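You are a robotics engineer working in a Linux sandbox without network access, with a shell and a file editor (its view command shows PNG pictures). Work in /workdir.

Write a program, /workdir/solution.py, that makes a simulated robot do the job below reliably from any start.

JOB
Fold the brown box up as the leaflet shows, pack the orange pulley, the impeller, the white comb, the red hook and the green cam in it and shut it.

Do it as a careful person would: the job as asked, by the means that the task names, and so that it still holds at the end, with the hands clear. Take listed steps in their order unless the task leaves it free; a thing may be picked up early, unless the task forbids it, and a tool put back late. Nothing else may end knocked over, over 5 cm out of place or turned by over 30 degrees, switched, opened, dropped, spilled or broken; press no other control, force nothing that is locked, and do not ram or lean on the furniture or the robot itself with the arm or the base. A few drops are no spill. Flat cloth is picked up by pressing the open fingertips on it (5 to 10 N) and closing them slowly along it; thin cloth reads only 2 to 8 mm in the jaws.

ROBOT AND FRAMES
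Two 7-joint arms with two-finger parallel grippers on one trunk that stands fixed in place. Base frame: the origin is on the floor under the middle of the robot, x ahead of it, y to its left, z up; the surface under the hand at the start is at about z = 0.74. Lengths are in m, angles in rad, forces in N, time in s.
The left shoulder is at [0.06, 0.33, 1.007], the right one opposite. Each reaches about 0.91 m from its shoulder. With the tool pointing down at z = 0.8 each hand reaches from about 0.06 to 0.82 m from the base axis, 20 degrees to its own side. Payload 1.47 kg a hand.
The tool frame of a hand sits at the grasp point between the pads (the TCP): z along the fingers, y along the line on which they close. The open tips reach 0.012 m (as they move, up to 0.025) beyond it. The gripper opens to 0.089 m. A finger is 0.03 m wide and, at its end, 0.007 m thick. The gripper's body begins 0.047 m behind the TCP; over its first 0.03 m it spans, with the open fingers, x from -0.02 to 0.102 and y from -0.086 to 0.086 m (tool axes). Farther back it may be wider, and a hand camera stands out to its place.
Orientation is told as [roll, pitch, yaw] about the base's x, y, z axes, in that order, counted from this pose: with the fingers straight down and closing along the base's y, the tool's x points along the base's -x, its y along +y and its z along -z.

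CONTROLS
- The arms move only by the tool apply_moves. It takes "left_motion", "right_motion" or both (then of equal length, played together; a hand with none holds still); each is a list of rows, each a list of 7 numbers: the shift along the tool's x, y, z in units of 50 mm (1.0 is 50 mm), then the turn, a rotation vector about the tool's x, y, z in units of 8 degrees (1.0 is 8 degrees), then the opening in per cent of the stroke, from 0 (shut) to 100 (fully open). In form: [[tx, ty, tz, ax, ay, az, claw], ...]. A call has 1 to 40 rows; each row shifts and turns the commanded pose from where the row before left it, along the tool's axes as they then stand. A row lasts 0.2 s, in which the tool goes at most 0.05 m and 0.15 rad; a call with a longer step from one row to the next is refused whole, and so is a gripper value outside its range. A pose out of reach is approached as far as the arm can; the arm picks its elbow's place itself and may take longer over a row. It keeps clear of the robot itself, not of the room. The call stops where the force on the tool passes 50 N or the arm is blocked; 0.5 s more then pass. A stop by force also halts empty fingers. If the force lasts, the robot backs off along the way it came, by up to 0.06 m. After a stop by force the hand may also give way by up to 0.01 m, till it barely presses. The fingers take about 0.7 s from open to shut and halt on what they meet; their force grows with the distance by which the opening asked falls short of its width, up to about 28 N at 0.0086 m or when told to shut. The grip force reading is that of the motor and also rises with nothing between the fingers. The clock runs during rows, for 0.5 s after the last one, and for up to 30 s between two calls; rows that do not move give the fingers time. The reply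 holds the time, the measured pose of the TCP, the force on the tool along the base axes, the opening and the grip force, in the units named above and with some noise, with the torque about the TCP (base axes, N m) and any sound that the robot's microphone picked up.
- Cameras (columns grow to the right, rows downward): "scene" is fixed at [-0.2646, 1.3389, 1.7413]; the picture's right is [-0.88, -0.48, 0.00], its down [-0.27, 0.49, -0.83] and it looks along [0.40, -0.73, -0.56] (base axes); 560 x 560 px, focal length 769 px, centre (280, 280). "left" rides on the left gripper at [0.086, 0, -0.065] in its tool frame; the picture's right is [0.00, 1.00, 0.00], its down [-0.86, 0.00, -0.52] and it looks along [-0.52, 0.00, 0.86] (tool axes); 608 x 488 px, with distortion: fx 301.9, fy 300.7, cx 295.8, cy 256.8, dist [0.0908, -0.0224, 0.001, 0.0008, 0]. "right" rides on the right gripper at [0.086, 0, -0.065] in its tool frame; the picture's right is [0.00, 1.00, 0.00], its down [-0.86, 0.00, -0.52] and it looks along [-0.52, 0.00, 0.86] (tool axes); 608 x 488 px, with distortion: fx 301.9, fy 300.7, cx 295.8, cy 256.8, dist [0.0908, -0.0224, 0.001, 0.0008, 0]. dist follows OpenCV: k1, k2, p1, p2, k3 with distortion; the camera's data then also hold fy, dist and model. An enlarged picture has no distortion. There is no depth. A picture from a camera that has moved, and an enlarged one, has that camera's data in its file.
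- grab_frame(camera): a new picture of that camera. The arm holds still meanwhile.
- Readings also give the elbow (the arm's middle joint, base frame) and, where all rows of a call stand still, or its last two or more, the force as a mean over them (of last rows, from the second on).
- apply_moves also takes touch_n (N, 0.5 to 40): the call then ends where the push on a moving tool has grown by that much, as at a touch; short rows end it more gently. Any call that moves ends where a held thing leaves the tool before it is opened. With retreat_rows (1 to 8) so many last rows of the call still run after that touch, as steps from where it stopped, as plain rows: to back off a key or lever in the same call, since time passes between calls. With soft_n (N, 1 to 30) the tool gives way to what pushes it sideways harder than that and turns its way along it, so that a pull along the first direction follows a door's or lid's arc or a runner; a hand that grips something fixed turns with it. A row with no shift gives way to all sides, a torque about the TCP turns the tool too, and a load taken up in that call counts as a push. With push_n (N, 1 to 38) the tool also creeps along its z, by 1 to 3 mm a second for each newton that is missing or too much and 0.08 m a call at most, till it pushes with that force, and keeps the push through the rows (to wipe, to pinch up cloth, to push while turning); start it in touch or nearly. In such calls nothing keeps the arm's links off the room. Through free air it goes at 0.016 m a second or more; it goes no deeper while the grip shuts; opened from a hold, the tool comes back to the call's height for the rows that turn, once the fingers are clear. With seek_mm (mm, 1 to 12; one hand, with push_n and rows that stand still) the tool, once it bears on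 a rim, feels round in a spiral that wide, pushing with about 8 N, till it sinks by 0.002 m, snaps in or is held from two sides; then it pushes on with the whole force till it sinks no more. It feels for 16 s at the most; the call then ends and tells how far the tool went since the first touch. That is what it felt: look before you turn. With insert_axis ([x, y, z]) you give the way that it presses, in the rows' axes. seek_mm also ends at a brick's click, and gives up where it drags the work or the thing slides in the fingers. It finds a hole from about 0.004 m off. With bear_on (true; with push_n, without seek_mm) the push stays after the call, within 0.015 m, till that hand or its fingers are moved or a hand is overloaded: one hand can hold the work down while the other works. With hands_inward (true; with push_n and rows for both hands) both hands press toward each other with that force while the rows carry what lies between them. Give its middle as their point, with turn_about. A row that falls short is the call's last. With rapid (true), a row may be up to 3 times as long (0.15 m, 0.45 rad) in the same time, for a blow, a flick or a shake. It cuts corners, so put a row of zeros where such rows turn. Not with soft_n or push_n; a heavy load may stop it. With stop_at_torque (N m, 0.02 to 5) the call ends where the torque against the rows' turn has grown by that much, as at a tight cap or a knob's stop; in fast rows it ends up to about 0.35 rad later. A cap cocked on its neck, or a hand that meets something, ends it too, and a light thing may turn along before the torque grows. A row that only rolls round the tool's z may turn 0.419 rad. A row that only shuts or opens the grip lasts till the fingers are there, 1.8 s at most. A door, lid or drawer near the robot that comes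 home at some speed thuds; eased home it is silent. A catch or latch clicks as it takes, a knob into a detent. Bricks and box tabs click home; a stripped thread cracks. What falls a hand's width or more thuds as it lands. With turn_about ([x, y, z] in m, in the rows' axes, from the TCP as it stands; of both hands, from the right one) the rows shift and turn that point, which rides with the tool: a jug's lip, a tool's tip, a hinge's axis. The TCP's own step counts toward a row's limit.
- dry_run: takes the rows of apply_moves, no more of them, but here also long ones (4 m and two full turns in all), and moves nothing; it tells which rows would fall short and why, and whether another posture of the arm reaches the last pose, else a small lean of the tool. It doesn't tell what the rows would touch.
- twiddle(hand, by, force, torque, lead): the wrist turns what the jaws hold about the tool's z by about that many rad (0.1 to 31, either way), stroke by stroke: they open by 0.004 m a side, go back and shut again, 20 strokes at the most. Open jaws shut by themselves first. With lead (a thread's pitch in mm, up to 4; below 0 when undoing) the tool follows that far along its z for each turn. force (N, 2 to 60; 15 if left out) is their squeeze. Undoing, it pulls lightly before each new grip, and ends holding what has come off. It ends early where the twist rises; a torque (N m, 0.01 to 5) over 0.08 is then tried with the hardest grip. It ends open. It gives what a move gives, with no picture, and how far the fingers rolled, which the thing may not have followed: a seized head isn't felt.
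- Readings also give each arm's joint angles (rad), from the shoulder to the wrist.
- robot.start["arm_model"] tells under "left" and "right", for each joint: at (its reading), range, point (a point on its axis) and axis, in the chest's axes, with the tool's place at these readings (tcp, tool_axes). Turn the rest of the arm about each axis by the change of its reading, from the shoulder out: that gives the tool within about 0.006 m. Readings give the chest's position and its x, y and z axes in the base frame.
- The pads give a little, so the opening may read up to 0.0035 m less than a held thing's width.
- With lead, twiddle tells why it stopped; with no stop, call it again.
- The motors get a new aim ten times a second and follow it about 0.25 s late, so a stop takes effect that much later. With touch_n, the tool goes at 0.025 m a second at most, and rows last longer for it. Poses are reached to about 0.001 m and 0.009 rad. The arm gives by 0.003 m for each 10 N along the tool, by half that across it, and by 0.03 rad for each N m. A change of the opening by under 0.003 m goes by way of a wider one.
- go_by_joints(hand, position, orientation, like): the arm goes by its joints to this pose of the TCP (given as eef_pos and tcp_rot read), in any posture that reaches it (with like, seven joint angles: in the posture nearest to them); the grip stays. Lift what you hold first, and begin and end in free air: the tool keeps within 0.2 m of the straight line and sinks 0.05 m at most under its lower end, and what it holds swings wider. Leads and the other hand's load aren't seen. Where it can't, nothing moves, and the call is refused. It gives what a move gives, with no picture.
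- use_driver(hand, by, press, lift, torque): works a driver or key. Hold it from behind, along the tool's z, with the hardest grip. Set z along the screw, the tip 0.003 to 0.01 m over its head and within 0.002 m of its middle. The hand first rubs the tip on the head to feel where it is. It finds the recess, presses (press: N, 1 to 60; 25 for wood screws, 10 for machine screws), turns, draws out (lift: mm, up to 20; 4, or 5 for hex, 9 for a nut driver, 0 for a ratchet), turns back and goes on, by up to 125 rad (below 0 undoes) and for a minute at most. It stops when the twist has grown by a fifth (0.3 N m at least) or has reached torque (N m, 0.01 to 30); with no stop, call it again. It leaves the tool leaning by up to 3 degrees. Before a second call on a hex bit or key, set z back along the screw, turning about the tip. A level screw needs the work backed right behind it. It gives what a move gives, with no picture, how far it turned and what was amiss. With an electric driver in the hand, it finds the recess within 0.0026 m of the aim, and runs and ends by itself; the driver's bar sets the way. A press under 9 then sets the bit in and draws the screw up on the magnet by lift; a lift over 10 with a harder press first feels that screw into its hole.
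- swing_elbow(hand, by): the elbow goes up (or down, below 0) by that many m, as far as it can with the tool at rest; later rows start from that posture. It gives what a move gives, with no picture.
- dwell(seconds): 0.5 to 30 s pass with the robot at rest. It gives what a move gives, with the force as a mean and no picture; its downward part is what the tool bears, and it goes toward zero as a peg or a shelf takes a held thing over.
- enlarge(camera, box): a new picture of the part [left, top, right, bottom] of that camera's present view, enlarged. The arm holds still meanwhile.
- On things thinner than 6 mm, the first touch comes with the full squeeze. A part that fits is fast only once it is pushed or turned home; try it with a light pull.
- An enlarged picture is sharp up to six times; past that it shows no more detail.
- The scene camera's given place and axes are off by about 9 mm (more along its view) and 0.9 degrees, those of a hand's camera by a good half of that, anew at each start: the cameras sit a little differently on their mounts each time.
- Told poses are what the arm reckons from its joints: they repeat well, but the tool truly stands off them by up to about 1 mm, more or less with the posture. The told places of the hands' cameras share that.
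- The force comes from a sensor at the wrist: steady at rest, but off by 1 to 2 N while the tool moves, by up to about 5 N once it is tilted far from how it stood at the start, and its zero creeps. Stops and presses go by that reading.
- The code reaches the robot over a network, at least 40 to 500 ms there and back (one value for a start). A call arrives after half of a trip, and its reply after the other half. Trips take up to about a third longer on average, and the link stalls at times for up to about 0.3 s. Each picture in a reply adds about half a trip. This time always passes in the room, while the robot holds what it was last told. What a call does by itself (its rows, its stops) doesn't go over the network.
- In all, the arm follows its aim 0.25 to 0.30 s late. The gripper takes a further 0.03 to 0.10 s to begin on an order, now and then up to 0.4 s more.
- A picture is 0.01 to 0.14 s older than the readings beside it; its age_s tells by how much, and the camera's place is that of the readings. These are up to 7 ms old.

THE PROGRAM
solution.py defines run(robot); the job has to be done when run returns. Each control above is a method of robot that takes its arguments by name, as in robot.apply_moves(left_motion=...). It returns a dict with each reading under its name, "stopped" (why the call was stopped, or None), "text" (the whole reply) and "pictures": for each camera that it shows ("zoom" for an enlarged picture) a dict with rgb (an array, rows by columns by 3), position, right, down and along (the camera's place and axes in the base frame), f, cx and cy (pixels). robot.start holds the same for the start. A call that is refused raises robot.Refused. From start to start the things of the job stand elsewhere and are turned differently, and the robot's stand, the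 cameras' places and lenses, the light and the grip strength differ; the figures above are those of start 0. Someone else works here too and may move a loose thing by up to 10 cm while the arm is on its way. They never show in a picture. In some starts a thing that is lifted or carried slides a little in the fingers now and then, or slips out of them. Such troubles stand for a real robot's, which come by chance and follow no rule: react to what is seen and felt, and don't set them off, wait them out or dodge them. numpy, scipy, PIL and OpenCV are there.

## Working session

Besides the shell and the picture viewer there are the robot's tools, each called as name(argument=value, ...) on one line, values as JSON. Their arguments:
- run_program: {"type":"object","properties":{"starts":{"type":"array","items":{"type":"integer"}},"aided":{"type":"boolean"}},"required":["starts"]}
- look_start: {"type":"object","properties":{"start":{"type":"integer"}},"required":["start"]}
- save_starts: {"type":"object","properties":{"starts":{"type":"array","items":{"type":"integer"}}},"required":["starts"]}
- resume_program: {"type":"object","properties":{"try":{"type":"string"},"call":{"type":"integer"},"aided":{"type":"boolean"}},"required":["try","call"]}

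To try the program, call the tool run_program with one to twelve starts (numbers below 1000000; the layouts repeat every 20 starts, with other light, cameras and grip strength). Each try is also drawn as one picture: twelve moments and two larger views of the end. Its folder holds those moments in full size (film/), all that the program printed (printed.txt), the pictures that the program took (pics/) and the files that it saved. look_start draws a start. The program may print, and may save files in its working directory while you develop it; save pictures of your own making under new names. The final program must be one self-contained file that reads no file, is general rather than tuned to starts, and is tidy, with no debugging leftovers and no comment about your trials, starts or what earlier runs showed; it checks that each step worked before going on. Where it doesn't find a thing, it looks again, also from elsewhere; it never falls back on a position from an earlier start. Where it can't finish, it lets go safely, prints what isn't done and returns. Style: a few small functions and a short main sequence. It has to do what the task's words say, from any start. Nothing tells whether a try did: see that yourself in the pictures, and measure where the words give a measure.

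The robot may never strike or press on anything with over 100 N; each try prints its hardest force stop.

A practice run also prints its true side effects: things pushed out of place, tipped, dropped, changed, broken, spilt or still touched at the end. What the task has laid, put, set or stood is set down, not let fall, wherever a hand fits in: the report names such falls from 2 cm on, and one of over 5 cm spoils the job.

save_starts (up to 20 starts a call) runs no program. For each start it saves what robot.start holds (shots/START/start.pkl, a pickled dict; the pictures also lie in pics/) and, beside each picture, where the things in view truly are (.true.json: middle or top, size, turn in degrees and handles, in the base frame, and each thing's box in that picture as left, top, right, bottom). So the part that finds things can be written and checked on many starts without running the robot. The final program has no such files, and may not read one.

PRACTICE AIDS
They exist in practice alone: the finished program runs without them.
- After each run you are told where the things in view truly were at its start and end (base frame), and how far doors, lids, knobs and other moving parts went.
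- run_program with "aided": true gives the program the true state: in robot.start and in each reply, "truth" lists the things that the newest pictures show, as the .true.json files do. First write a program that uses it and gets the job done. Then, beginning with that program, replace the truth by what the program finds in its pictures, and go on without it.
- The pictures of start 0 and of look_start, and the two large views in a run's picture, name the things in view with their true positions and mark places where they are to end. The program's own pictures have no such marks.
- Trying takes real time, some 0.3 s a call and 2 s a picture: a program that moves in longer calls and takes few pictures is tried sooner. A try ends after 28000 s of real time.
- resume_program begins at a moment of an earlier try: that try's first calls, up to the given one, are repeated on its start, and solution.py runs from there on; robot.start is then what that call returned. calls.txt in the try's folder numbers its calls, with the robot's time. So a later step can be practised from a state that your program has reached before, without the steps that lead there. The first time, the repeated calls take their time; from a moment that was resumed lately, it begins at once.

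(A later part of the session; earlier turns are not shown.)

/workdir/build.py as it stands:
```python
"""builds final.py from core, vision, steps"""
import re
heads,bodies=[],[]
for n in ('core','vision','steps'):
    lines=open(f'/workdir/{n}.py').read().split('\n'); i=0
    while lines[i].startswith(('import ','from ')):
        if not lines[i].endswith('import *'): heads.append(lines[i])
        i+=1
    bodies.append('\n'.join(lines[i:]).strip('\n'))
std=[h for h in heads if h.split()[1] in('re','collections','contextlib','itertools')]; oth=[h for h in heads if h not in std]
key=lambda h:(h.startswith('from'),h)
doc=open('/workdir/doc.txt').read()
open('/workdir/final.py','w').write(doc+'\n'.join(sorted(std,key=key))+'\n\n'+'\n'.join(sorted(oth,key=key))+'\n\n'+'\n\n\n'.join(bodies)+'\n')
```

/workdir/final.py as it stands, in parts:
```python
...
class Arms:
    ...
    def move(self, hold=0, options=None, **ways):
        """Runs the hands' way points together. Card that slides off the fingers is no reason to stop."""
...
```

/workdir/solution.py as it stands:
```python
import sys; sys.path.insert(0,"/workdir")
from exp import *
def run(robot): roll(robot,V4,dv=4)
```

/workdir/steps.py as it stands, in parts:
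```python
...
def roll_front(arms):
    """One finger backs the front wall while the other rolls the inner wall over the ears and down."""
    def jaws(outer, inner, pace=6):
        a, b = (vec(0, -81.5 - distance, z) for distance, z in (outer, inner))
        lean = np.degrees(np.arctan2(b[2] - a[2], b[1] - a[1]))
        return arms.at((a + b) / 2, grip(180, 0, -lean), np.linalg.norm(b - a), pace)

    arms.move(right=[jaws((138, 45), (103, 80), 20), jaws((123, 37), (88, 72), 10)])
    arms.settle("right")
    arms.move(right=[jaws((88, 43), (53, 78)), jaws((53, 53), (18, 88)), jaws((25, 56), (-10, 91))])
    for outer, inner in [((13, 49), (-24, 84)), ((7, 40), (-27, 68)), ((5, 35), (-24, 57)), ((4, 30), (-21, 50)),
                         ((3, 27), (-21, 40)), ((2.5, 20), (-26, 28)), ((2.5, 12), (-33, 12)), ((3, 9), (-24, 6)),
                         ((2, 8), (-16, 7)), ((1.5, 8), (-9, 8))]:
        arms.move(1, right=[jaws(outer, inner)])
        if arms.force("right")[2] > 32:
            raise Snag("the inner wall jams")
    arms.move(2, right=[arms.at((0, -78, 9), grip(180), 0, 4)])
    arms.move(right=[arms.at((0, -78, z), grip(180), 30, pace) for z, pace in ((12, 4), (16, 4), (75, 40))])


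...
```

```bash
cd /workdir && cp old/final_075.py solution.py && python3 - <<'EOF'
s=open('steps.py').read()
old=s[s.index('    for outer, inner in [((13, 49), (-24, 84)), ((7, 40), (-27, 68))'):s.index('        arms.move(1, right=[jaws(outer, inner)])')]
new='''    crease = [((13, 49), (-24, 84)), ((7, 40), (-26, 68)), ((12, 35), (-22, 58)), ((23, 31), (-8, 52))]
    roll = [((9, 37), (-26, 64)), ((11, 31), (-21, 52)), ((5, 27), (-21, 41)), ((2.5, 20), (-26, 28)),
            ((2.5, 12), (-33, 12)), ((3, 9), (-24, 6)), ((2, 8), (-16, 7)), ((1.5, 8), (-9, 8))]
    for outer, inner in crease + roll:
'''
s=s.replace(old,new)
s=s.replace('"""One finger backs the front wall while the other rolls the inner wall over the ears and down."""',
 '"""One finger backs the front wall. The other creases its top, then rolls the inner wall over the ears and down."""')
open('steps.py','w').write(s)
EOF
python3 build.py && diff final.py old/final_075.py; cat vision.py
```

```text
684c684
<     arms.move(**{hand: [at(-88, -25, 20, 84, 8), at(-66, -25, 20, 84, 6), at(-66, -25, 90, 84, 30)]})
---
>     arms.move(**{hand: [at(-76, -25, 20, 84, 8), at(-66, -25, 20, 84, 6), at(-66, -25, 90, 84, 30)]})
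714c714
<     """One finger backs the front wall. The other creases its top, then rolls the inner wall over the ears and down."""
---
>     """One finger backs the front wall while the other rolls the inner wall over the ears and down."""
723,726c723,725
<     crease = [((13, 49), (-24, 84)), ((7, 40), (-26, 68)), ((12, 35), (-22, 58)), ((23, 31), (-8, 52))]
<     roll = [((9, 37), (-26, 64)), ((11, 31), (-21, 52)), ((5, 27), (-21, 41)), ((2.5, 20), (-26, 28)),
<             ((2.5, 12), (-33, 12)), ((3, 9), (-24, 6)), ((2, 8), (-16, 7)), ((1.5, 8), (-9, 8))]
<     for outer, inner in crease + roll:
---
>     for outer, inner in [((13, 49), (-24, 84)), ((7, 40), (-27, 68)), ((5, 35), (-24, 57)), ((4, 30), (-21, 50)),
>                          ((3, 27), (-21, 40)), ((2.5, 20), (-26, 28)), ((2.5, 12), (-33, 12)), ((3, 9), (-24, 6)),
>                          ((2, 8), (-16, 7)), ((1.5, 8), (-9, 8))]:
from core import *
import cv2
from scipy.ndimage import map_coordinates
from scipy.optimize import least_squares

TABLE = 740
CAMERA = (86, 0, -89)
PLAN_CORNER = vec(120, -450)
PLAN = np.dstack([*np.mgrid[:740, :1100] + PLAN_CORNER[:, None, None], np.full((740, 1100), TABLE)])
Part = namedtuple("Part", "hue strength light levels width length berth")
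PARTS = {
    "red hook": Part((0, 9), (0.25, 1), 0.25, (2, 16), 50, 31, (-52, -17)),
    "white comb": Part((0, 181), (-1, 0.17), 1.3, (16,), 22, 54, (-40, 35)),
    "orange pulley": Part((18, 7), (0.46, 1), 1.0, (16,), 42, 42, (47, -21)),
    "green cam": Part((130, 25), (0.16, 1), 0.25, (2, 16), 32, 45, (36, 31)),
    "impeller": Part((222, 18), (0.25, 1), 0.25, (2, 16), 47, 47, (-4, -18))}
Panel = namedtuple("Panel", "parent out hinge outline")


def both_halves(*half):
    return [*half, *[(-u, v) for u, v in half[::-1]]]


def blank():
    """The flat box as a tree of panels, each with the way out over its crease and the crease's distance."""
    panels = {
        "base": Panel(None, -V, -81.5, both_halves((86.5, -81.5), (86.5, 81.5))),
        "front": Panel("base", -V, 81.5, both_halves((86.5, -81.5), (86.5, -134.5))),
        "rim": Panel("front", -V, 134.5, both_halves((84, -134.5), (84, -141.3))),
        "inner": Panel("rim", -V, 141.3, both_halves((83.5, -141.3), (81.3, -191.5))),
        "back": Panel("base", V, 81.5, both_halves((86.5, 81.5), (86.5, 134.5))),
        "lid": Panel("back", V, 134.5, both_halves((82, 134.5), (82, 288))),
        "flap": Panel("lid", V, 288, both_halves((77, 288), (65, 332)))}
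    ear = [(89.5, 78.5), (137.5, 78.5), (137.5, 117.5), (127.5, 137.5), (89.5, 137.5)]
    wing = [(82, 140.5), (90, 142.5), (101, 149.5), (110, 160.5), (120, 177), (126.5, 191.5), (126.5, 264), (82, 281)]
    for s in (-1, 1):
        side = [(86.5 * s, -78.5), (139.5 * s, -78.5), (139.5 * s, 78.5), (86.5 * s, 78.5)]
        panels["side", s] = Panel("base", s * U, 86.5, side)
        panels["wing", s] = Panel("lid", s * U, 82, vec(*wing) * (s, 1))
        panels["tab", s] = Panel("inner", -V, 0, [(32 * s, -191), (66 * s, -191), (66 * s, -194.3), (32 * s, -194.3)])
        for e in (-1, 1):
            panels["ear", s, e] = Panel(("side", s), e * V, 78.5, vec(*ear) * (s, e))
    return panels


PANELS = blank()


def slabs(folds):
    """The corners of each panel in the frame of the box, with the creases bent by these angles."""
    places, corners = {None: (np.eye(3), np.zeros(3))}, []
    for name, (parent, out, hinge, outline) in PANELS.items():
        bend = Rotation.from_rotvec(np.cross(out, Z) * folds.get(name, 0), degrees=True).as_matrix()
        pivot, (rotation, shift) = hinge * out + 1.5 * Z, places[parent]
        rotation, shift = places[name] = rotation @ bend, shift + rotation @ (pivot - bend @ pivot)
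        corners.append(vec(*[(u, v, z) for z in (0, 3) for u, v in outline]) @ rotation.T + shift)
    return corners


def placed(points, pose):
    return points @ turn("z", pose[2]).T + (pose[0], pose[1], TABLE)


class View:
    """A picture of a hand's camera, freed of distortion. The mount is the camera's offset from its told place."""

    def __init__(self, shot, mount):
        self.lens = np.array([[shot["f"], 0, shot["cx"]], [0, shot["fy"], shot["cy"]], [0, 0, 1]])
        self.rgb = cv2.undistort(shot["rgb"], self.lens, np.array(shot["dist"])).astype(np.float32)
        self.position, self.mount = 1000 * np.array(shot["position"]), mount
        self.axes = np.array([shot["right"], shot["down"], shot["along"]])
        smooth = cv2.GaussianBlur(self.rgb, (0, 0), 0.8) + 4
        self.warmth = np.log(smooth[..., 0] / smooth[..., 2])
        self.light = smooth.max(axis=2)
        self.clear = cv2.erode(np.float32(self.light > 55), np.ones((5, 5)))

    def project(self, points):
        spin = Rotation.from_rotvec(self.mount[3:], degrees=True).as_matrix()
        rays = ((points - self.position) @ self.axes.T + self.mount[:3]) @ (self.lens @ spin).T
        return rays[..., :2] / np.maximum(rays[..., 2:], 20)

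    def plan(self, image, height=0):
        """The image as a map of the level plane at this height over the table, 1 mm to a pixel."""
        return cv2.remap(image, np.float32(self.project(PLAN + height * Z)), None, cv2.INTER_LINEAR)

    def silhouette(self, corners):
        mask = np.zeros(self.light.shape, np.float32)
        for slab in corners:
            cv2.fillConvexPoly(mask, cv2.convexHull(np.int32(16 * self.project(slab))), 1, shift=4)
        return mask

    def outline(self, corners):
        """Spots along the box's outline, each as two corners and a share of the way, and the outward normals."""
        spots, first, flat = [], 0, self.project(np.vstack(corners))
        for slab in corners:
            ring = first + cv2.convexHull(np.float32(flat[first:first + len(slab)]), returnPoints=False)[:, 0]
            for a, b in zip(ring, np.roll(ring, -1)):
                length = min(np.linalg.norm(flat[b] - flat[a]), 600)
                spots += [(a, b, step / length) for step in np.arange(3, length - 3, 5)]
            first += len(slab)
        spots = np.array(spots)
        along = flat[spots[:, 1].astype(int)] - flat[spots[:, 0].astype(int)]
        normals = along[:, ::-1] * (1, -1) / np.linalg.norm(along, axis=1, keepdims=True)
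        beyond = self.project(points_at(spots, corners))[:, None] + vec(2, 4, 6)[:, None] * normals[:, None]
        free = sample(self.silhouette(corners), beyond).max(axis=1) < 0.5
        return spots[free], normals[free]

    def edges(self, pixels, normals, reach):
        """Along each normal, how far out the card ends (nan if it doesn't), and whether that spot is in view."""
        steps = np.arange(-reach - 2, reach + 2.1, 0.5)
        lines = pixels[:, None] + steps[:, None] * normals[:, None]
        warmth = sample(self.warmth, lines)
        drop = warmth[:, :-8] - warmth[:, 8:]
        best = (drop - 0.01 * abs(steps[4:-4])).argmax(axis=1)[:, None]
        slope = np.maximum(-np.gradient(warmth, axis=1), 0) ** 2 * (abs(np.arange(len(steps)) - 4 - best) <= 4)
        offsets = (slope * steps).sum(axis=1) / (slope.sum(axis=1) + 1e-9) - 0.35
        seen = sample(self.clear, lines[:, ::4]).min(axis=1) > 0.5
        return np.where(seen & (drop.max(axis=1) > 0.2), offsets, np.nan), seen


def sample(image, pixels):
    return map_coordinates(image, [pixels[..., 1], pixels[..., 0]], order=1)


def points_at(spots, corners):
    corners, share = np.vstack(corners), spots[:, 2:]
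    return (1 - share) * corners[spots[:, 0].astype(int)] + share * corners[spots[:, 1].astype(int)]


def search(views, folds, pose, span):
    """The pose within span (mm, mm, degrees) of this one at which most of the outline parts card from table."""
    shifts = np.stack(np.meshgrid(*[np.arange(-s, s + 1, 8) for s in span[:2]], [0]), -1).reshape(-1, 1, 3)
    best = []
    for yaw in pose[2] + np.arange(-span[2], span[2] + 1, 3):
        corners, score = [placed(slab, (*pose[:2], yaw)) for slab in slabs(folds)], 0
        for view in views:
            spots, normals = (a[::2] for a in view.outline(corners))
            pixels = view.project(points_at(spots, corners) + shifts)
            inside, outside = pixels - 6 * normals, pixels + 6 * normals
            drop = np.clip(sample(view.warmth, inside) - sample(view.warmth, outside), -0.4, 0.4)
            score = score + (drop * sample(view.clear, inside) * sample(view.clear, outside)).sum(axis=1)
        best.append((score.max(), *(pose[:2] + shifts[score.argmax(), 0, :2]), yaw))
    return vec(*max(best)[1:])


def fit(views, folds, pose, loose=(), mounts=()):
    """Fits the pose, the loose creases and the given mounts to the card's edges. Also tells the share that fits."""
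    start = np.concatenate([pose, [folds.get(name, 0) for name in loose], *mounts])
    spread = np.concatenate([(8, 8, 3), [3] * len(loose), *[(3, 3, 3, 0.3, 0.3, 0.3)] * len(mounts)])
    folds, values = dict(folds), start

    def shape(values):
        folds.update(zip(loose, values[3:]))
        for mount, offset in zip(mounts, values[3 + len(loose):].reshape(-1, 6)):
            mount[:] = offset
        return [placed(slab, values) for slab in slabs(folds)]

    def misses(values):
        corners = shape(values)
        gaps = [((view.project(points_at(spots, corners)) - goals) * normals).sum(axis=1)
                for view, spots, normals, goals in matches]
        return np.concatenate([*gaps, 0.3 * (values - start) / spread])

    for reach in (12, 8, 4, 2):
        corners, matches, in_view = shape(values), [], 0
        for view in views:
            spots, normals = view.outline(corners)
            pixels = view.project(points_at(spots, corners))
            offsets, seen = view.edges(pixels, normals, reach)
            found, in_view = np.isfinite(offsets), in_view + seen.sum()
            matches.append((view, spots[found], normals[found], (pixels + offsets[:, None] * normals)[found]))
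        values = least_squares(misses, values, bounds=(start - 6 * spread, start + 6 * spread), x_scale=spread,
                               loss="cauchy", f_scale=reach / 4, max_nfev=8).x
    gaps = misses(values)[:-len(values)]
    return values[:3], folds, (abs(gaps) < 3).sum() / max(in_view, 40)


def bare(view, corners):
    """The map of where the view is hidden by neither the fingers nor the box."""
    return view.plan(view.clear * (1 - cv2.dilate(view.silhouette(corners), np.ones((7, 7))))) > 0.9


def table_edges(left_view, right_view, corners):
    """The x of the table's near edge and the y of its left edge."""
    def colours(view):
        colour = np.log(view.plan(cv2.GaussianBlur(view.rgb, (0, 0), 1.5)) + 4)
        return np.where(bare(view, corners)[..., None], colour - 0.7 * colour.mean(axis=2, keepdims=True), np.nan)

    def first_step(strip, least):
        steps = np.ma.masked_invalid(strip[8:] - strip[:-8])
        size = np.linalg.norm(np.ma.median(steps, axis=1).filled(0), axis=1) * (steps.count(axis=1)[:, 0] > least)
        if size.max() < 0.03:
            raise Snag("the table's edge isn't seen")
        first = np.argmax(size > 0.03)
        return 4 + first + np.average(np.arange(14), weights=np.append(size, [0] * 14)[first:first + 14] ** 2)

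    near = 420 - first_step(colours(right_view)[300::-1, 50:600:2], 110)
    row = int(near - PLAN_CORNER[0])
    return near, 330 + first_step(colours(left_view)[row + 10:row + 330:2, 780:].transpose(1, 0, 2), 40)


def hues(view, table):
    """Hue, strength and lightness of the picture, measured against the grey of the table."""
    grey = np.median(view.plan(view.rgb)[table], axis=0)
    return cv2.split(cv2.cvtColor(cv2.GaussianBlur(view.rgb, (0, 0), 0.7) / grey, cv2.COLOR_RGB2HSV))


def footprint(view, colours, part, floor=0):
    """The map of where the part's colour shows at each of its levels: its top, and its foot if its flanks show."""
    hue, strength, light = colours
    mask = (abs((hue - part.hue[0] + 180) % 360 - 180) < part.hue[1]) & (light > part.light)
    mask = np.float32(mask & (strength > part.strength[0]) & (strength <= part.strength[1]))
    return np.all([view.plan(mask, floor + level) > 0.4 for level in part.levels], axis=0)


def find_part(blobs, clutter, part):
    """All blobs that have the part's size and lie free, each as (misfit, x, y, direction of its width)."""
    blobs = cv2.morphologyEx(np.uint8(blobs), cv2.MORPH_CLOSE, np.ones((5, 5)))
    angles, found = np.arange(180), []
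    across = np.array(polar(angles))
    for contour in cv2.findContours(blobs, cv2.RETR_EXTERNAL, cv2.CHAIN_APPROX_NONE)[0]:
        spans = (contour[:, 0, ::-1] + PLAN_CORNER) @ across
        size, middle = np.ptp(spans, axis=0) + 1, (spans.max(axis=0) + spans.min(axis=0)) / 2
        misfit = np.hypot(size - part.width, np.roll(size, -90) - part.length)
        best = (misfit + 0.5 * size).argmin()
        centre = np.linalg.solve(across[:, [best, best - 90]].T, middle[[best, best - 90]])
        if misfit[best] < 10:
            ring = centre + np.vstack([radius * side * across.T for radius in (40, 46) for side in (-1, 1)])
            crowded = sample(clutter, (ring - PLAN_CORNER)[:, ::-1]).mean()
            found.append((misfit[best] + 20 * crowded, *centre, best))
    return sorted(spot for spot in found if spot[0] < 14)


def scan(view, folds, pose, name):
    """The angle of a crease at which the box's silhouette best covers the card in the picture."""
    def cover(angle):
        return view.silhouette([placed(slab, pose) for slab in slabs({**folds, name: angle})])

    card = view.warmth > np.median(view.warmth[cover(folds[name]) * view.clear > 0]) - 0.2
    return min(range(-15, 116, 5), key=lambda a: (abs(cover(a) - card) * view.clear).sum() + 2 * abs(a - folds[name]))


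class Box:
    """What the pictures have shown: the box's pose and creases, the table's edges and where the parts lie."""

    def __init__(self, arms):
        self.arms, self.pose, self.folds, self.table, self.parts, self.packed = arms, None, {}, None, {}, []
        self.mounts = {hand: np.zeros(6) for hand in HANDS}

    def view(self, hand):
        return View(self.arms.robot.grab_frame(camera=hand)["pictures"][hand], self.mounts[hand])

    def corners(self):
        return [placed(slab, self.pose) for slab in slabs(self.folds)]

    def believe(self, pose, folds, share):
        """Takes a fit for true if most of the outline bears it out."""
        if share > 0.85:
            self.pose, self.folds = pose, folds
            self.arms.set_frame(*pose)
        return share > 0.85

    def track(self, view, expected):
        """Finds the box near where it was, else farther off, and measures the creases that should have moved."""
        guesses = [{**self.folds, **expected}] + [{**dict.fromkeys(expected, 0), **self.folds}] * bool(expected)
        for span in ((0, 0, 0), (32, 32, 9), (136, 136, 36)):
            for folds in map(dict, guesses):
                pose = fit([view], folds, search([view], folds, self.pose, span))[0]
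                for name in expected:
                    folds[name] = scan(view, folds, pose, name)
                if self.believe(*fit([view], folds, pose, list(expected))):
                    return True
        return False

    def holds(self, spot):
        return bool(np.all(abs(spot - self.pose[:2]) < 80))

    def table_map(self):
        near, left = self.table
        return (PLAN[..., 0] > near) & (PLAN[..., 0] < near + 460) & (PLAN[..., 1] < left)

    def note_parts(self, view):
        """Notes where the parts in this view lie and gives their names."""
        table, corners, seen = self.table_map(), self.corners(), []
        _, strength, light = colours = hues(view, table & bare(view, corners))
        clutter = 1 - view.plan(np.maximum((abs(light - 0.97) < 0.22) & (strength < 0.12), view.silhouette(corners)))
        for name, part in PARTS.items():
            for spot in find_part(footprint(view, colours, part) & table, clutter, part)[:1]:
                if name not in self.parts or spot[0] < self.parts[name][0] + 3:
                    self.parts[name] = vec(*spot)
                    seen.append(name)
        return seen

    def note_contents(self, view):
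        """Notes which parts lie in the tray, clear of where the lid's wings and flap will come."""
        colours, self.packed = hues(view, self.table_map() & bare(view, self.corners())), []
        for name, part in PARTS.items():
            u, v, _ = self.arms.to_box(PLAN[footprint(view, colours, part, 3)]).T
            inside, clear = (abs(u) < 85) & (abs(v) < 80), (abs(u) < 78) & (abs(v - 4) < 72)
            if clear.sum() > max(120, 0.95 * inside.sum()):
                self.packed.append(name)
        self.note_parts(view)
```

```bash
cd /workdir && cp final.py solution.py && cp final.py old/final_092.py && python3 -c "import solution" && awk 'length>125' solution.py | wc -l && wc -l solution.py && ls runs | sed 's/.*_start//' | sort -n | uniq | tr '\n' ' '
```

```text
1
993 solution.py
0 1 2 3 4 5 6 7 8 9 10 12 13 14 16 19 21 23 24 25 27 31 33 35 37 100 102 106 107 108 109 110 112 114 116 118 119 201 203 204 205 211 213 215 217 441 523 665 777 
```

run_program(starts=[301,303,305,308,311,313,315,317,320,333,353,399])

```text
start 301: the program ran to its end; ended at 896 s after 379 calls; force stops 0; side effects: none; picture: runs/092_start301/film.png
truly, at the start (base frame, m): brown box middle [0.345, 0.199, 0.741], turned 8.0 degrees; orange pulley middle [0.404, -0.043, 0.748], turned -136.0 degrees; brown box inside top [0.345, 0.201, 0.743], turned 8.0 degrees; impeller middle [0.588, -0.104, 0.748], turned -6.0 degrees; white comb middle [0.282, -0.175, 0.748], turned -176.0 degrees; red hook middle [0.35, -0.123, 0.748], turned 75.0 degrees; green cam middle [0.511, -0.055, 0.748], turned 49.0 degrees; brown box right side middle [0.457, 0.215, 0.741], turned to -0.0 degrees (shut 90.0, open 0.0); brown box right back ear middle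 [0.442, 0.322, 0.741], turned to 0.0 degrees (shut 90.0, open 0.0); yellow plug middle [0.434, -0.226, 0.745], turned -90.0 degrees; yellow plug middle [0.434, -0.274, 0.745], turned -90.0 degrees; brown box right front ear middle [0.472, 0.109, 0.741], turned to -0.0 degrees (shut 90.0, open 0.0); brown box back wall middle [0.33, 0.306, 0.741], turned to -0.0 degrees (shut 90.0, open 0.0); yellow lead middle [0.324, -0.25, 0.743]; brown box front wall middle [0.36, 0.092, 0.741], turned to -0.0 degrees (shut 90.0, open 0.0); brown box right lid wing middle [0.416, 0.426, 0.741], turned to 0.0 degrees (shut 90.0, open 0.0)
truly, at the end (base frame, m): brown box back wall middle [0.378, 0.195, 0.768], turned to 89.7 degrees (shut 90.0, open 0.0); brown box wall top middle [0.38, 0.035, 0.795], turned to 81.5 degrees (shut 90.0, open 0.0); brown box lid middle [0.379, 0.118, 0.791], turned to 92.8 degrees (shut 90.0, open 0.0); brown box front wall middle [0.38, 0.031, 0.768], turned to 89.5 degrees (shut 90.0, open 0.0); brown box inner wall middle [0.379, 0.038, 0.769], turned to 97.7 degrees (shut 90.0, open 0.0); brown box left lid wing middle [0.299, 0.115, 0.771], turned to 96.4 degrees (shut 90.0, open 0.0); brown box right lid wing middle [0.459, 0.117, 0.771], turned to 95.0 degrees (shut 90.0, open 0.0); brown box left side middle [0.292, 0.112, 0.768], turned to 89.5 degrees (shut 90.0, open 0.0); brown box right side middle [0.465, 0.114, 0.768], turned to 89.5 degrees (shut 90.0, open 0.0); yellow lead middle [0.324, -0.25, 0.743]; red lead middle [0.325, -0.365, 0.743]; box leaflet middle [0.746, 0.146, 0.873], turned -96.0 degrees
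truly, parts that move: brown box right side turns from 90 (shut) to 0 (open) degrees: -0 at the start, -0 to 143.7 on the way, 89.5 at the end; brown box right back ear turns from 90 (shut) to 0 (open) degrees: 0 at the start, -20.3 to 150.2 on the way, 89.6 at the end; brown box right front ear turns from 90 (shut) to 0 (open) degrees: -0 at the start, -20.3 to 151.3 on the way, 89.6 at the end; brown box back wall turns from 90 (shut) to 0 (open) degrees: -0 at the start, -1.2 to 90.9 on the way, 89.7 at the end; brown box front wall turns from 90 (shut) to 0 (open) degrees: -0 at the start, -0 to 91.7 on the way, 89.5 at the end; brown box right lid wing turns from 90 (shut) to 0 (open) degrees: 0 at the start, 0 to 163.4 on the way, 95 at the end; brown box wall top turns from 90 (shut) to 0 (open) degrees: -0 at the start, -0.3 to 97.4 on the way, 81.5 at the end; brown box inner wall turns from 90 (shut) to 0 (open) degrees: -0 at the start, -0 to 109.7 on the way, 97.7 at the end
Snag: the impeller isn't gripped
The box is folded, packed and shut.

start 303: the program ran to its end; ended at 879 s after 389 calls; force stops 0; side effects: none; picture: runs/092_start303/film.png
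truly, at the start (base frame, m): brown box middle [0.453, 0.187, 0.741], turned -35.0 degrees; orange pulley middle [0.31, -0.036, 0.748], turned 169.0 degrees; brown box inside top [0.454, 0.189, 0.743], turned -35.0 degrees; impeller middle [0.592, -0.048, 0.748], turned -154.0 degrees; white comb middle [0.404, -0.088, 0.748], turned -32.0 degrees; red hook middle [0.522, -0.156, 0.748], turned -174.0 degrees; green cam middle [0.616, 0.067, 0.748], turned 45.0 degrees; yellow plug middle [0.484, -0.226, 0.745], turned -90.0 degrees; yellow plug middle [0.484, -0.274, 0.745], turned -90.0 degrees; red plug middle [0.484, -0.341, 0.745], turned -90.0 degrees; red plug middle [0.484, -0.389, 0.745], turned -90.0 degrees; brown box left side middle [0.36, 0.251, 0.741], turned to -0.0 degrees (shut 90.0, open 0.0); brown box left back ear middle [0.421, 0.34, 0.741], turned to 0.0 degrees (shut 90.0, open 0.0); brown box back wall middle [0.514, 0.276, 0.741], turned to -0.0 degrees (shut 90.0, open 0.0); brown box left front ear middle [0.299, 0.163, 0.741], turned to -0.0 degrees (shut 90.0, open 0.0); brown box front wall middle [0.391, 0.098, 0.741], turned to -0.0 degrees (shut 90.0, open 0.0)
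truly, at the end (base frame, m): brown box middle [0.406, 0.086, 0.741], turned 0.0 degrees; brown box back wall middle [0.407, 0.168, 0.768], turned to 89.0 degrees (shut 90.0, open 0.0); brown box wall top middle [0.406, 0.007, 0.795], turned to 82.5 degrees (shut 90.0, open 0.0); brown box left back ear middle [0.349, 0.164, 0.768], turned to 89.5 degrees (shut 90.0, open 0.0); brown box lid middle [0.406, 0.091, 0.791], turned to 93.5 degrees (shut 90.0, open 0.0); brown box front wall middle [0.406, 0.004, 0.768], turned to 89.5 degrees (shut 90.0, open 0.0); brown box inner wall middle [0.406, 0.011, 0.769], turned to 96.7 degrees (shut 90.0, open 0.0); yellow plug middle [0.484, -0.226, 0.745], turned -90.0 degrees; brown box left lid wing middle [0.326, 0.089, 0.771], turned to 95.6 degrees (shut 90.0, open 0.0); brown box right lid wing middle [0.487, 0.089, 0.771], turned to 95.2 degrees (shut 90.0, open 0.0); yellow lead middle [0.374, -0.25, 0.743]; brown box left side middle [0.32, 0.086, 0.768], turned to 89.6 degrees (shut 90.0, open 0.0); brown box right side middle [0.493, 0.085, 0.768], turned to 89.6 degrees (shut 90.0, open 0.0); yellow plug middle [0.484, -0.274, 0.745], turned -90.0 degrees; red plug middle [0.484, -0.341, 0.745], turned -90.0 degrees; red lead middle [0.375, -0.365, 0.743]
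truly, parts that move: brown box left side turns from 90 (shut) to 0 (open) degrees: -0 at the start, -0 to 146.2 on the way, 89.6 at the end; brown box left back ear turns from 90 (shut) to 0 (open) degrees: 0 at the start, -27.6 to 155.7 on the way, 89.5 at the end; brown box back wall turns from 90 (shut) to 0 (open) degrees: -0 at the start, -1 to 91.2 on the way, 89 at the end; brown box left front ear turns from 90 (shut) to 0 (open) degrees: -0 at the start, -27.6 to 153.5 on the way, 89.6 at the end; brown box front wall turns from 90 (shut) to 0 (open) degrees: -0 at the start, -0 to 91 on the way, 89.5 at the end; brown box wall top turns from 90 (shut) to 0 (open) degrees: -0 at the start, -0.4 to 98.4 on the way, 82.5 at the end; brown box inner wall turns from 90 (shut) to 0 (open) degrees: -0 at the start, -0 to 109.9 on the way, 96.7 at the end; brown box right side turns from 90 (shut) to 0 (open) degrees: -0 at the start, -0 to 144.8 on the way, 89.6 at the end
The box is folded, packed and shut.

start 305: the program ran to its end; ended at 932 s after 354 calls; force stops 0; side effects: none; picture: runs/092_start305/film.png
truly, at the start (base frame, m): brown box middle [0.384, 0.047, 0.741], turned 15.0 degrees; orange pulley middle [0.296, -0.266, 0.748], turned 58.0 degrees; brown box inside top [0.383, 0.049, 0.743], turned 15.0 degrees; impeller middle [0.511, -0.22, 0.748], turned -35.0 degrees; white comb middle [0.424, -0.206, 0.748], turned -9.0 degrees; red hook middle [0.627, -0.237, 0.748], turned 1.0 degrees; green cam middle [0.597, -0.087, 0.748], turned 41.0 degrees; brown box right side middle [0.493, 0.076, 0.741], turned to -0.0 degrees (shut 90.0, open 0.0); brown box right back ear middle [0.465, 0.18, 0.741], turned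 to 0.0 degrees (shut 90.0, open 0.0); brown box right front ear middle [0.521, -0.027, 0.741], turned to -0.0 degrees (shut 90.0, open 0.0); brown box back wall middle [0.356, 0.152, 0.741], turned to -0.0 degrees (shut 90.0, open 0.0); brown box front wall middle [0.412, -0.057, 0.741], turned to -0.0 degrees (shut 90.0, open 0.0); brown box wall top middle [0.419, -0.086, 0.741], turned to -0.0 degrees (shut 90.0, open 0.0); brown box inner wall middle [0.427, -0.115, 0.741], turned to -0.0 degrees (shut 90.0, open 0.0); brown box left side middle [0.275, 0.018, 0.741], turned to -0.0 degrees (shut 90.0, open 0.0); yellow plug middle [0.484, -0.374, 0.745], turned -90.0 degrees
truly, at the end (base frame, m): brown box middle [0.408, 0.053, 0.741], turned 0.0 degrees; brown box back wall middle [0.407, 0.135, 0.768], turned to 89.6 degrees (shut 90.0, open 0.0); brown box wall top middle [0.408, -0.025, 0.795], turned to 83.3 degrees (shut 90.0, open 0.0); brown box lid middle [0.408, 0.059, 0.791], turned to 92.9 degrees (shut 90.0, open 0.0); brown box front wall middle [0.408, -0.028, 0.768], turned to 89.5 degrees (shut 90.0, open 0.0); brown box inner wall middle [0.408, -0.021, 0.769], turned to 95.8 degrees (shut 90.0, open 0.0); brown box left lid wing middle [0.328, 0.056, 0.771], turned to 95.5 degrees (shut 90.0, open 0.0); brown box right lid wing middle [0.488, 0.057, 0.771], turned to 95.1 degrees (shut 90.0, open 0.0); brown box left side middle [0.321, 0.053, 0.768], turned to 89.5 degrees (shut 90.0, open 0.0); brown box right side middle [0.494, 0.054, 0.768], turned to 89.5 degrees (shut 90.0, open 0.0); yellow plug middle [0.484, -0.326, 0.745], turned -90.0 degrees; yellow lead middle [0.374, -0.35, 0.743]; yellow plug middle [0.484, -0.374, 0.745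], turned -90.0 degrees; red plug middle [0.484, -0.441, 0.745], turned -90.0 degrees; red lead middle [0.375, -0.465, 0.743]; red plug middle [0.484, -0.489, 0.745], turned -90.0 degrees
truly, parts that move: brown box right side turns from 90 (shut) to 0 (open) degrees: -0 at the start, -0 to 144.2 on the way, 89.5 at the end; brown box right back ear turns from 90 (shut) to 0 (open) degrees: 0 at the start, -21.8 to 152.5 on the way, 89.6 at the end; brown box right front ear turns from 90 (shut) to 0 (open) degrees: -0 at the start, -21.8 to 152.1 on the way, 89.6 at the end; brown box back wall turns from 90 (shut) to 0 (open) degrees: -0 at the start, -1.1 to 91 on the way, 89.6 at the end; brown box front wall turns from 90 (shut) to 0 (open) degrees: -0 at the start, -0 to 91.4 on the way, 89.5 at the end; brown box wall top turns from 90 (shut) to 0 (open) degrees: -0 at the start, -0.3 to 97.4 on the way, 83.3 at the end; brown box inner wall turns from 90 (shut) to 0 (open) degrees: -0 at the start, -0 to 107.8 on the way, 95.8 at the end; brown box left side turns from 90 (shut) to 0 (open) degrees: -0 at the start, -0 to 144.4 on the way, 89.5 at the end
The box is folded, packed and shut.

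start 308: the program ran to its end; ended at 840 s after 355 calls; force stops 0; side effects: none; picture: runs/092_start308/film.png
truly, at the start (base frame, m): brown box middle [0.545, 0.174, 0.741], turned 1.0 degrees; orange pulley middle [0.432, -0.076, 0.748], turned -133.0 degrees; brown box inside top [0.545, 0.176, 0.743], turned 1.0 degrees; impeller middle [0.681, -0.095, 0.748], turned -97.0 degrees; white comb middle [0.361, -0.205, 0.748], turned 150.0 degrees; red hook middle [0.504, -0.142, 0.748], turned -132.0 degrees; green cam middle [0.59, -0.12, 0.748], turned 25.0 degrees; yellow plug middle [0.534, -0.276, 0.745], turned -90.0 degrees; yellow plug middle [0.534, -0.324, 0.745], turned -90.0 degrees; yellow lead middle [0.424, -0.3, 0.743]; red plug middle [0.534, -0.391, 0.745], turned -90.0 degrees; brown box left side middle [0.432, 0.172, 0.741], turned to -0.0 degrees (shut 90.0, open 0.0); brown box left front ear middle [0.434, 0.065, 0.741], turned to -0.0 degrees (shut 90.0, open 0.0); red lead middle [0.425, -0.415, 0.743]; red plug middle [0.534, -0.439, 0.745], turned -90.0 degrees; brown box front wall middle [0.547, 0.066, 0.741], turned to -0.0 degrees (shut 90.0, open 0.0)
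truly, at the end (base frame, m): brown box back wall middle [0.453, 0.167, 0.768], turned to 89.0 degrees (shut 90.0, open 0.0); brown box wall top middle [0.453, 0.006, 0.795], turned to 81.9 degrees (shut 90.0, open 0.0); brown box lid middle [0.453, 0.091, 0.791], turned to 93.5 degrees (shut 90.0, open 0.0); brown box front wall middle [0.453, 0.003, 0.768], turned to 89.5 degrees (shut 90.0, open 0.0); brown box inner wall middle [0.453, 0.01, 0.769], turned to 97.2 degrees (shut 90.0, open 0.0); brown box right lid wing middle [0.533, 0.088, 0.771], turned to 95.2 degrees (shut 90.0, open 0.0); brown box left lid wing middle [0.373, 0.089, 0.771], turned to 95.6 degrees (shut 90.0, open 0.0); brown box right side middle [0.54, 0.085, 0.768], turned to 89.6 degrees (shut 90.0, open 0.0); brown box left side middle [0.366, 0.085, 0.768], turned to 89.6 degrees (shut 90.0, open 0.0); yellow plug middle [0.534, -0.276, 0.745], turned -90.0 degrees; yellow lead middle [0.424, -0.3, 0.743]; yellow plug middle [0.534, -0.324, 0.745], turned -90.0 degrees; red plug middle [0.534, -0.391, 0.745], turned -90.0 degrees; red lead middle [0.425, -0.415, 0.743]; red plug middle [0.534, -0.439, 0.745], turned -90.0 degrees; box leaflet middle [0.843, 0.078, 0.873], turned -83.0 degrees
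truly, parts that move: brown box left side turns from 90 (shut) to 0 (open) degrees: -0 at the start, -0 to 144.8 on the way, 89.6 at the end; brown box left front ear turns from 90 (shut) to 0 (open) degrees: -0 at the start, -23.5 to 152.3 on the way, 89.6 at the end; brown box front wall turns from 90 (shut) to 0 (open) degrees: -0 at the start, -0 to 91 on the way, 89.5 at the end; brown box wall top turns from 90 (shut) to 0 (open) degrees: -0 at the start, -0.2 to 97.1 on the way, 81.9 at the end; brown box left back ear turns from 90 (shut) to 0 (open) degrees: 0 at the start, -23.5 to 150.9 on the way, 89.5 at the end; brown box inner wall turns from 90 (shut) to 0 (open) degrees: -0 at the start, -0 to 109.4 on the way, 97.2 at the end; brown box back wall turns from 90 (shut) to 0 (open) degrees: -0 at the start, -1.3 to 90.6 on the way, 89 at the end; brown box right side turns from 90 (shut) to 0 (open) degrees: -0 at the start, -0 to 144.9 on the way, 89.6 at the end
The box is folded, packed and shut.

start 311: the program ran to its end; ended at 864 s after 376 calls; force stops 0; side effects: none; picture: runs/092_start311/film.png
truly, at the start (base frame, m): brown box middle [0.378, 0.123, 0.741], turned 18.0 degrees; orange pulley middle [0.272, -0.216, 0.748], turned 7.0 degrees; brown box inside top [0.377, 0.125, 0.743], turned 18.0 degrees; impeller middle [0.281, -0.107, 0.748], turned 86.0 degrees; white comb middle [0.341, -0.178, 0.748], turned 94.0 degrees; red hook middle [0.46, -0.224, 0.748], turned 79.0 degrees; green cam middle [0.47, -0.122, 0.748], turned 6.0 degrees; brown box right side middle [0.486, 0.158, 0.741], turned to -0.0 degrees (shut 90.0, open 0.0); brown box right front ear middle [0.518, 0.055, 0.741], turned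 to -0.0 degrees (shut 90.0, open 0.0); brown box front wall middle [0.411, 0.02, 0.741], turned to -0.0 degrees (shut 90.0, open 0.0); brown box wall top middle [0.42, -0.008, 0.741], turned to -0.0 degrees (shut 90.0, open 0.0); brown box inner wall middle [0.429, -0.036, 0.741], turned to -0.0 degrees (shut 90.0, open 0.0); yellow plug middle [0.434, -0.276, 0.745], turned -90.0 degrees; brown box right back ear middle [0.453, 0.26, 0.741], turned to 0.0 degrees (shut 90.0, open 0.0); brown box back wall middle [0.345, 0.226, 0.741], turned to -0.0 degrees (shut 90.0, open 0.0); yellow plug middle [0.434, -0.324, 0.745], turned -90.0 degrees
truly, at the end (base frame, m): brown box middle [0.378, 0.056, 0.741], turned 1.0 degrees; brown box back wall middle [0.377, 0.138, 0.768], turned to 89.5 degrees (shut 90.0, open 0.0); brown box wall top middle [0.378, -0.023, 0.795], turned to 83.0 degrees (shut 90.0, open 0.0); brown box lid middle [0.378, 0.061, 0.791], turned to 93.0 degrees (shut 90.0, open 0.0); brown box front wall middle [0.379, -0.026, 0.768], turned to 89.5 degrees (shut 90.0, open 0.0); brown box inner wall middle [0.378, -0.019, 0.769], turned to 96.2 degrees (shut 90.0, open 0.0); brown box left lid wing middle [0.298, 0.058, 0.771], turned to 96.4 degrees (shut 90.0, open 0.0); brown box right lid wing middle [0.458, 0.06, 0.771], turned to 94.5 degrees (shut 90.0, open 0.0); yellow plug middle [0.434, -0.276, 0.745], turned -90.0 degrees; brown box left side middle [0.291, 0.055, 0.768], turned to 89.5 degrees (shut 90.0, open 0.0); brown box right side middle [0.464, 0.057, 0.768], turned to 89.5 degrees (shut 90.0, open 0.0); yellow lead middle [0.324, -0.3, 0.743]; yellow plug middle [0.434, -0.324, 0.745], turned -90.0 degrees; red lead middle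 [0.325, -0.415, 0.743]; box leaflet middle [0.727, 0.046, 0.873], turned -97.0 degrees
truly, parts that move: brown box right side turns from 90 (shut) to 0 (open) degrees: -0 at the start, -0 to 144.5 on the way, 89.5 at the end; brown box right front ear turns from 90 (shut) to 0 (open) degrees: -0 at the start, -22.5 to 149.5 on the way, 89.6 at the end; brown box front wall turns from 90 (shut) to 0 (open) degrees: -0 at the start, -0 to 91.1 on the way, 89.5 at the end; brown box wall top turns from 90 (shut) to 0 (open) degrees: -0 at the start, -0.3 to 97.1 on the way, 83 at the end; brown box inner wall turns from 90 (shut) to 0 (open) degrees: -0 at the start, -0 to 107.5 on the way, 96.2 at the end; brown box right back ear turns from 90 (shut) to 0 (open) degrees: 0 at the start, -22.4 to 153.5 on the way, 89.6 at the end; brown box back wall turns from 90 (shut) to 0 (open) degrees: -0 at the start, -0.9 to 91.1 on the way, 89.5 at the end; brown box lid turns from 90 (shut) to 0 (open) degrees: 0 at the start, -0.2 to 93 on the way, 93 at the end
Snag: the red hook isn't gripped
The box is folded, packed and shut.

start 313: the program ran to its end; ended at 1259 s after 528 calls; force stops 0; side effects: none; picture: runs/092_start313/film.png
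truly, at the start (base frame, m): brown box middle [0.464, 0.165, 0.741], turned 27.0 degrees; orange pulley middle [0.598, -0.103, 0.748], turned 83.0 degrees; brown box inside top [0.463, 0.167, 0.743], turned 27.0 degrees; impeller middle [0.382, -0.068, 0.748], turned 102.0 degrees; white comb middle [0.715, 0.048, 0.748], turned 169.0 degrees; red hook middle [0.512, -0.07, 0.748], turned -165.0 degrees; green cam middle [0.431, -0.175, 0.748], turned 177.0 degrees; yellow lead middle [0.424, -0.3, 0.743]; yellow plug middle [0.534, -0.276, 0.745], turned -90.0 degrees; brown box left side middle [0.363, 0.113, 0.741], turned to -0.0 degrees (shut 90.0, open 0.0); brown box left front ear middle [0.412, 0.018, 0.741], turned to -0.0 degrees (shut 90.0, open 0.0); brown box front wall middle [0.513, 0.069, 0.741], turned to -0.0 degrees (shut 90.0, open 0.0); yellow plug middle [0.534, -0.324, 0.745], turned -90.0 degrees; brown box back wall middle [0.414, 0.261, 0.741], turned to -0.0 degrees (shut 90.0, open 0.0); brown box wall top middle [0.527, 0.042, 0.741], turned to -0.0 degrees (shut 90.0, open 0.0); brown box inner wall middle [0.54, 0.016, 0.741], turned to -0.0 degrees (shut 90.0, open 0.0)
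truly, at the end (base frame, m): brown box back wall middle [0.456, 0.146, 0.768], turned to 88.2 degrees (shut 90.0, open 0.0); brown box wall top middle [0.456, -0.015, 0.795], turned to 81.8 degrees (shut 90.0, open 0.0); brown box lid middle [0.456, 0.07, 0.791], turned to 94.3 degrees (shut 90.0, open 0.0); brown box front wall middle [0.456, -0.018, 0.768], turned to 89.5 degrees (shut 90.0, open 0.0); brown box inner wall middle [0.456, -0.011, 0.769], turned to 97.4 degrees (shut 90.0, open 0.0); brown box left lid wing middle [0.376, 0.068, 0.771], turned to 95.1 degrees (shut 90.0, open 0.0); brown box right lid wing middle [0.536, 0.068, 0.771], turned to 96.2 degrees (shut 90.0, open 0.0); brown box left side middle [0.369, 0.064, 0.768], turned to 89.6 degrees (shut 90.0, open 0.0); brown box right side middle [0.543, 0.064, 0.768], turned to 89.6 degrees (shut 90.0, open 0.0); yellow plug middle [0.534, -0.276, 0.745], turned -90.0 degrees; yellow lead middle [0.424, -0.3, 0.743]; yellow plug middle [0.534, -0.324, 0.745], turned -90.0 degrees; red plug middle [0.534, -0.391, 0.745], turned -90.0 degrees; red lead middle [0.425, -0.415, 0.743]
truly, parts that move: brown box left side turns from 90 (shut) to 0 (open) degrees: -0 at the start, -0 to 145.9 on the way, 89.6 at the end; brown box left front ear turns from 90 (shut) to 0 (open) degrees: -0 at the start, -26.5 to 152.8 on the way, 89.6 at the end; brown box front wall turns from 90 (shut) to 0 (open) degrees: -0 at the start, -0 to 91 on the way, 89.5 at the end; brown box back wall turns from 90 (shut) to 0 (open) degrees: -0 at the start, -1.2 to 91.1 on the way, 88.2 at the end; brown box wall top turns from 90 (shut) to 0 (open) degrees: -0 at the start, -0.3 to 98.2 on the way, 81.8 at the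 end; brown box inner wall turns from 90 (shut) to 0 (open) degrees: -0 at the start, -0 to 109.2 on the way, 97.4 at the end; brown box left back ear turns from 90 (shut) to 0 (open) degrees: 0 at the start, -26.4 to 151.6 on the way, 89.5 at the end; brown box right side turns from 90 (shut) to 0 (open) degrees: -0 at the start, -0 to 144.7 on the way, 89.6 at the end
The box is folded, packed and shut.

start 315: the program ran to its end; ended at 1006 s after 373 calls; force stops 0; side effects: none; picture: runs/092_start315/film.png
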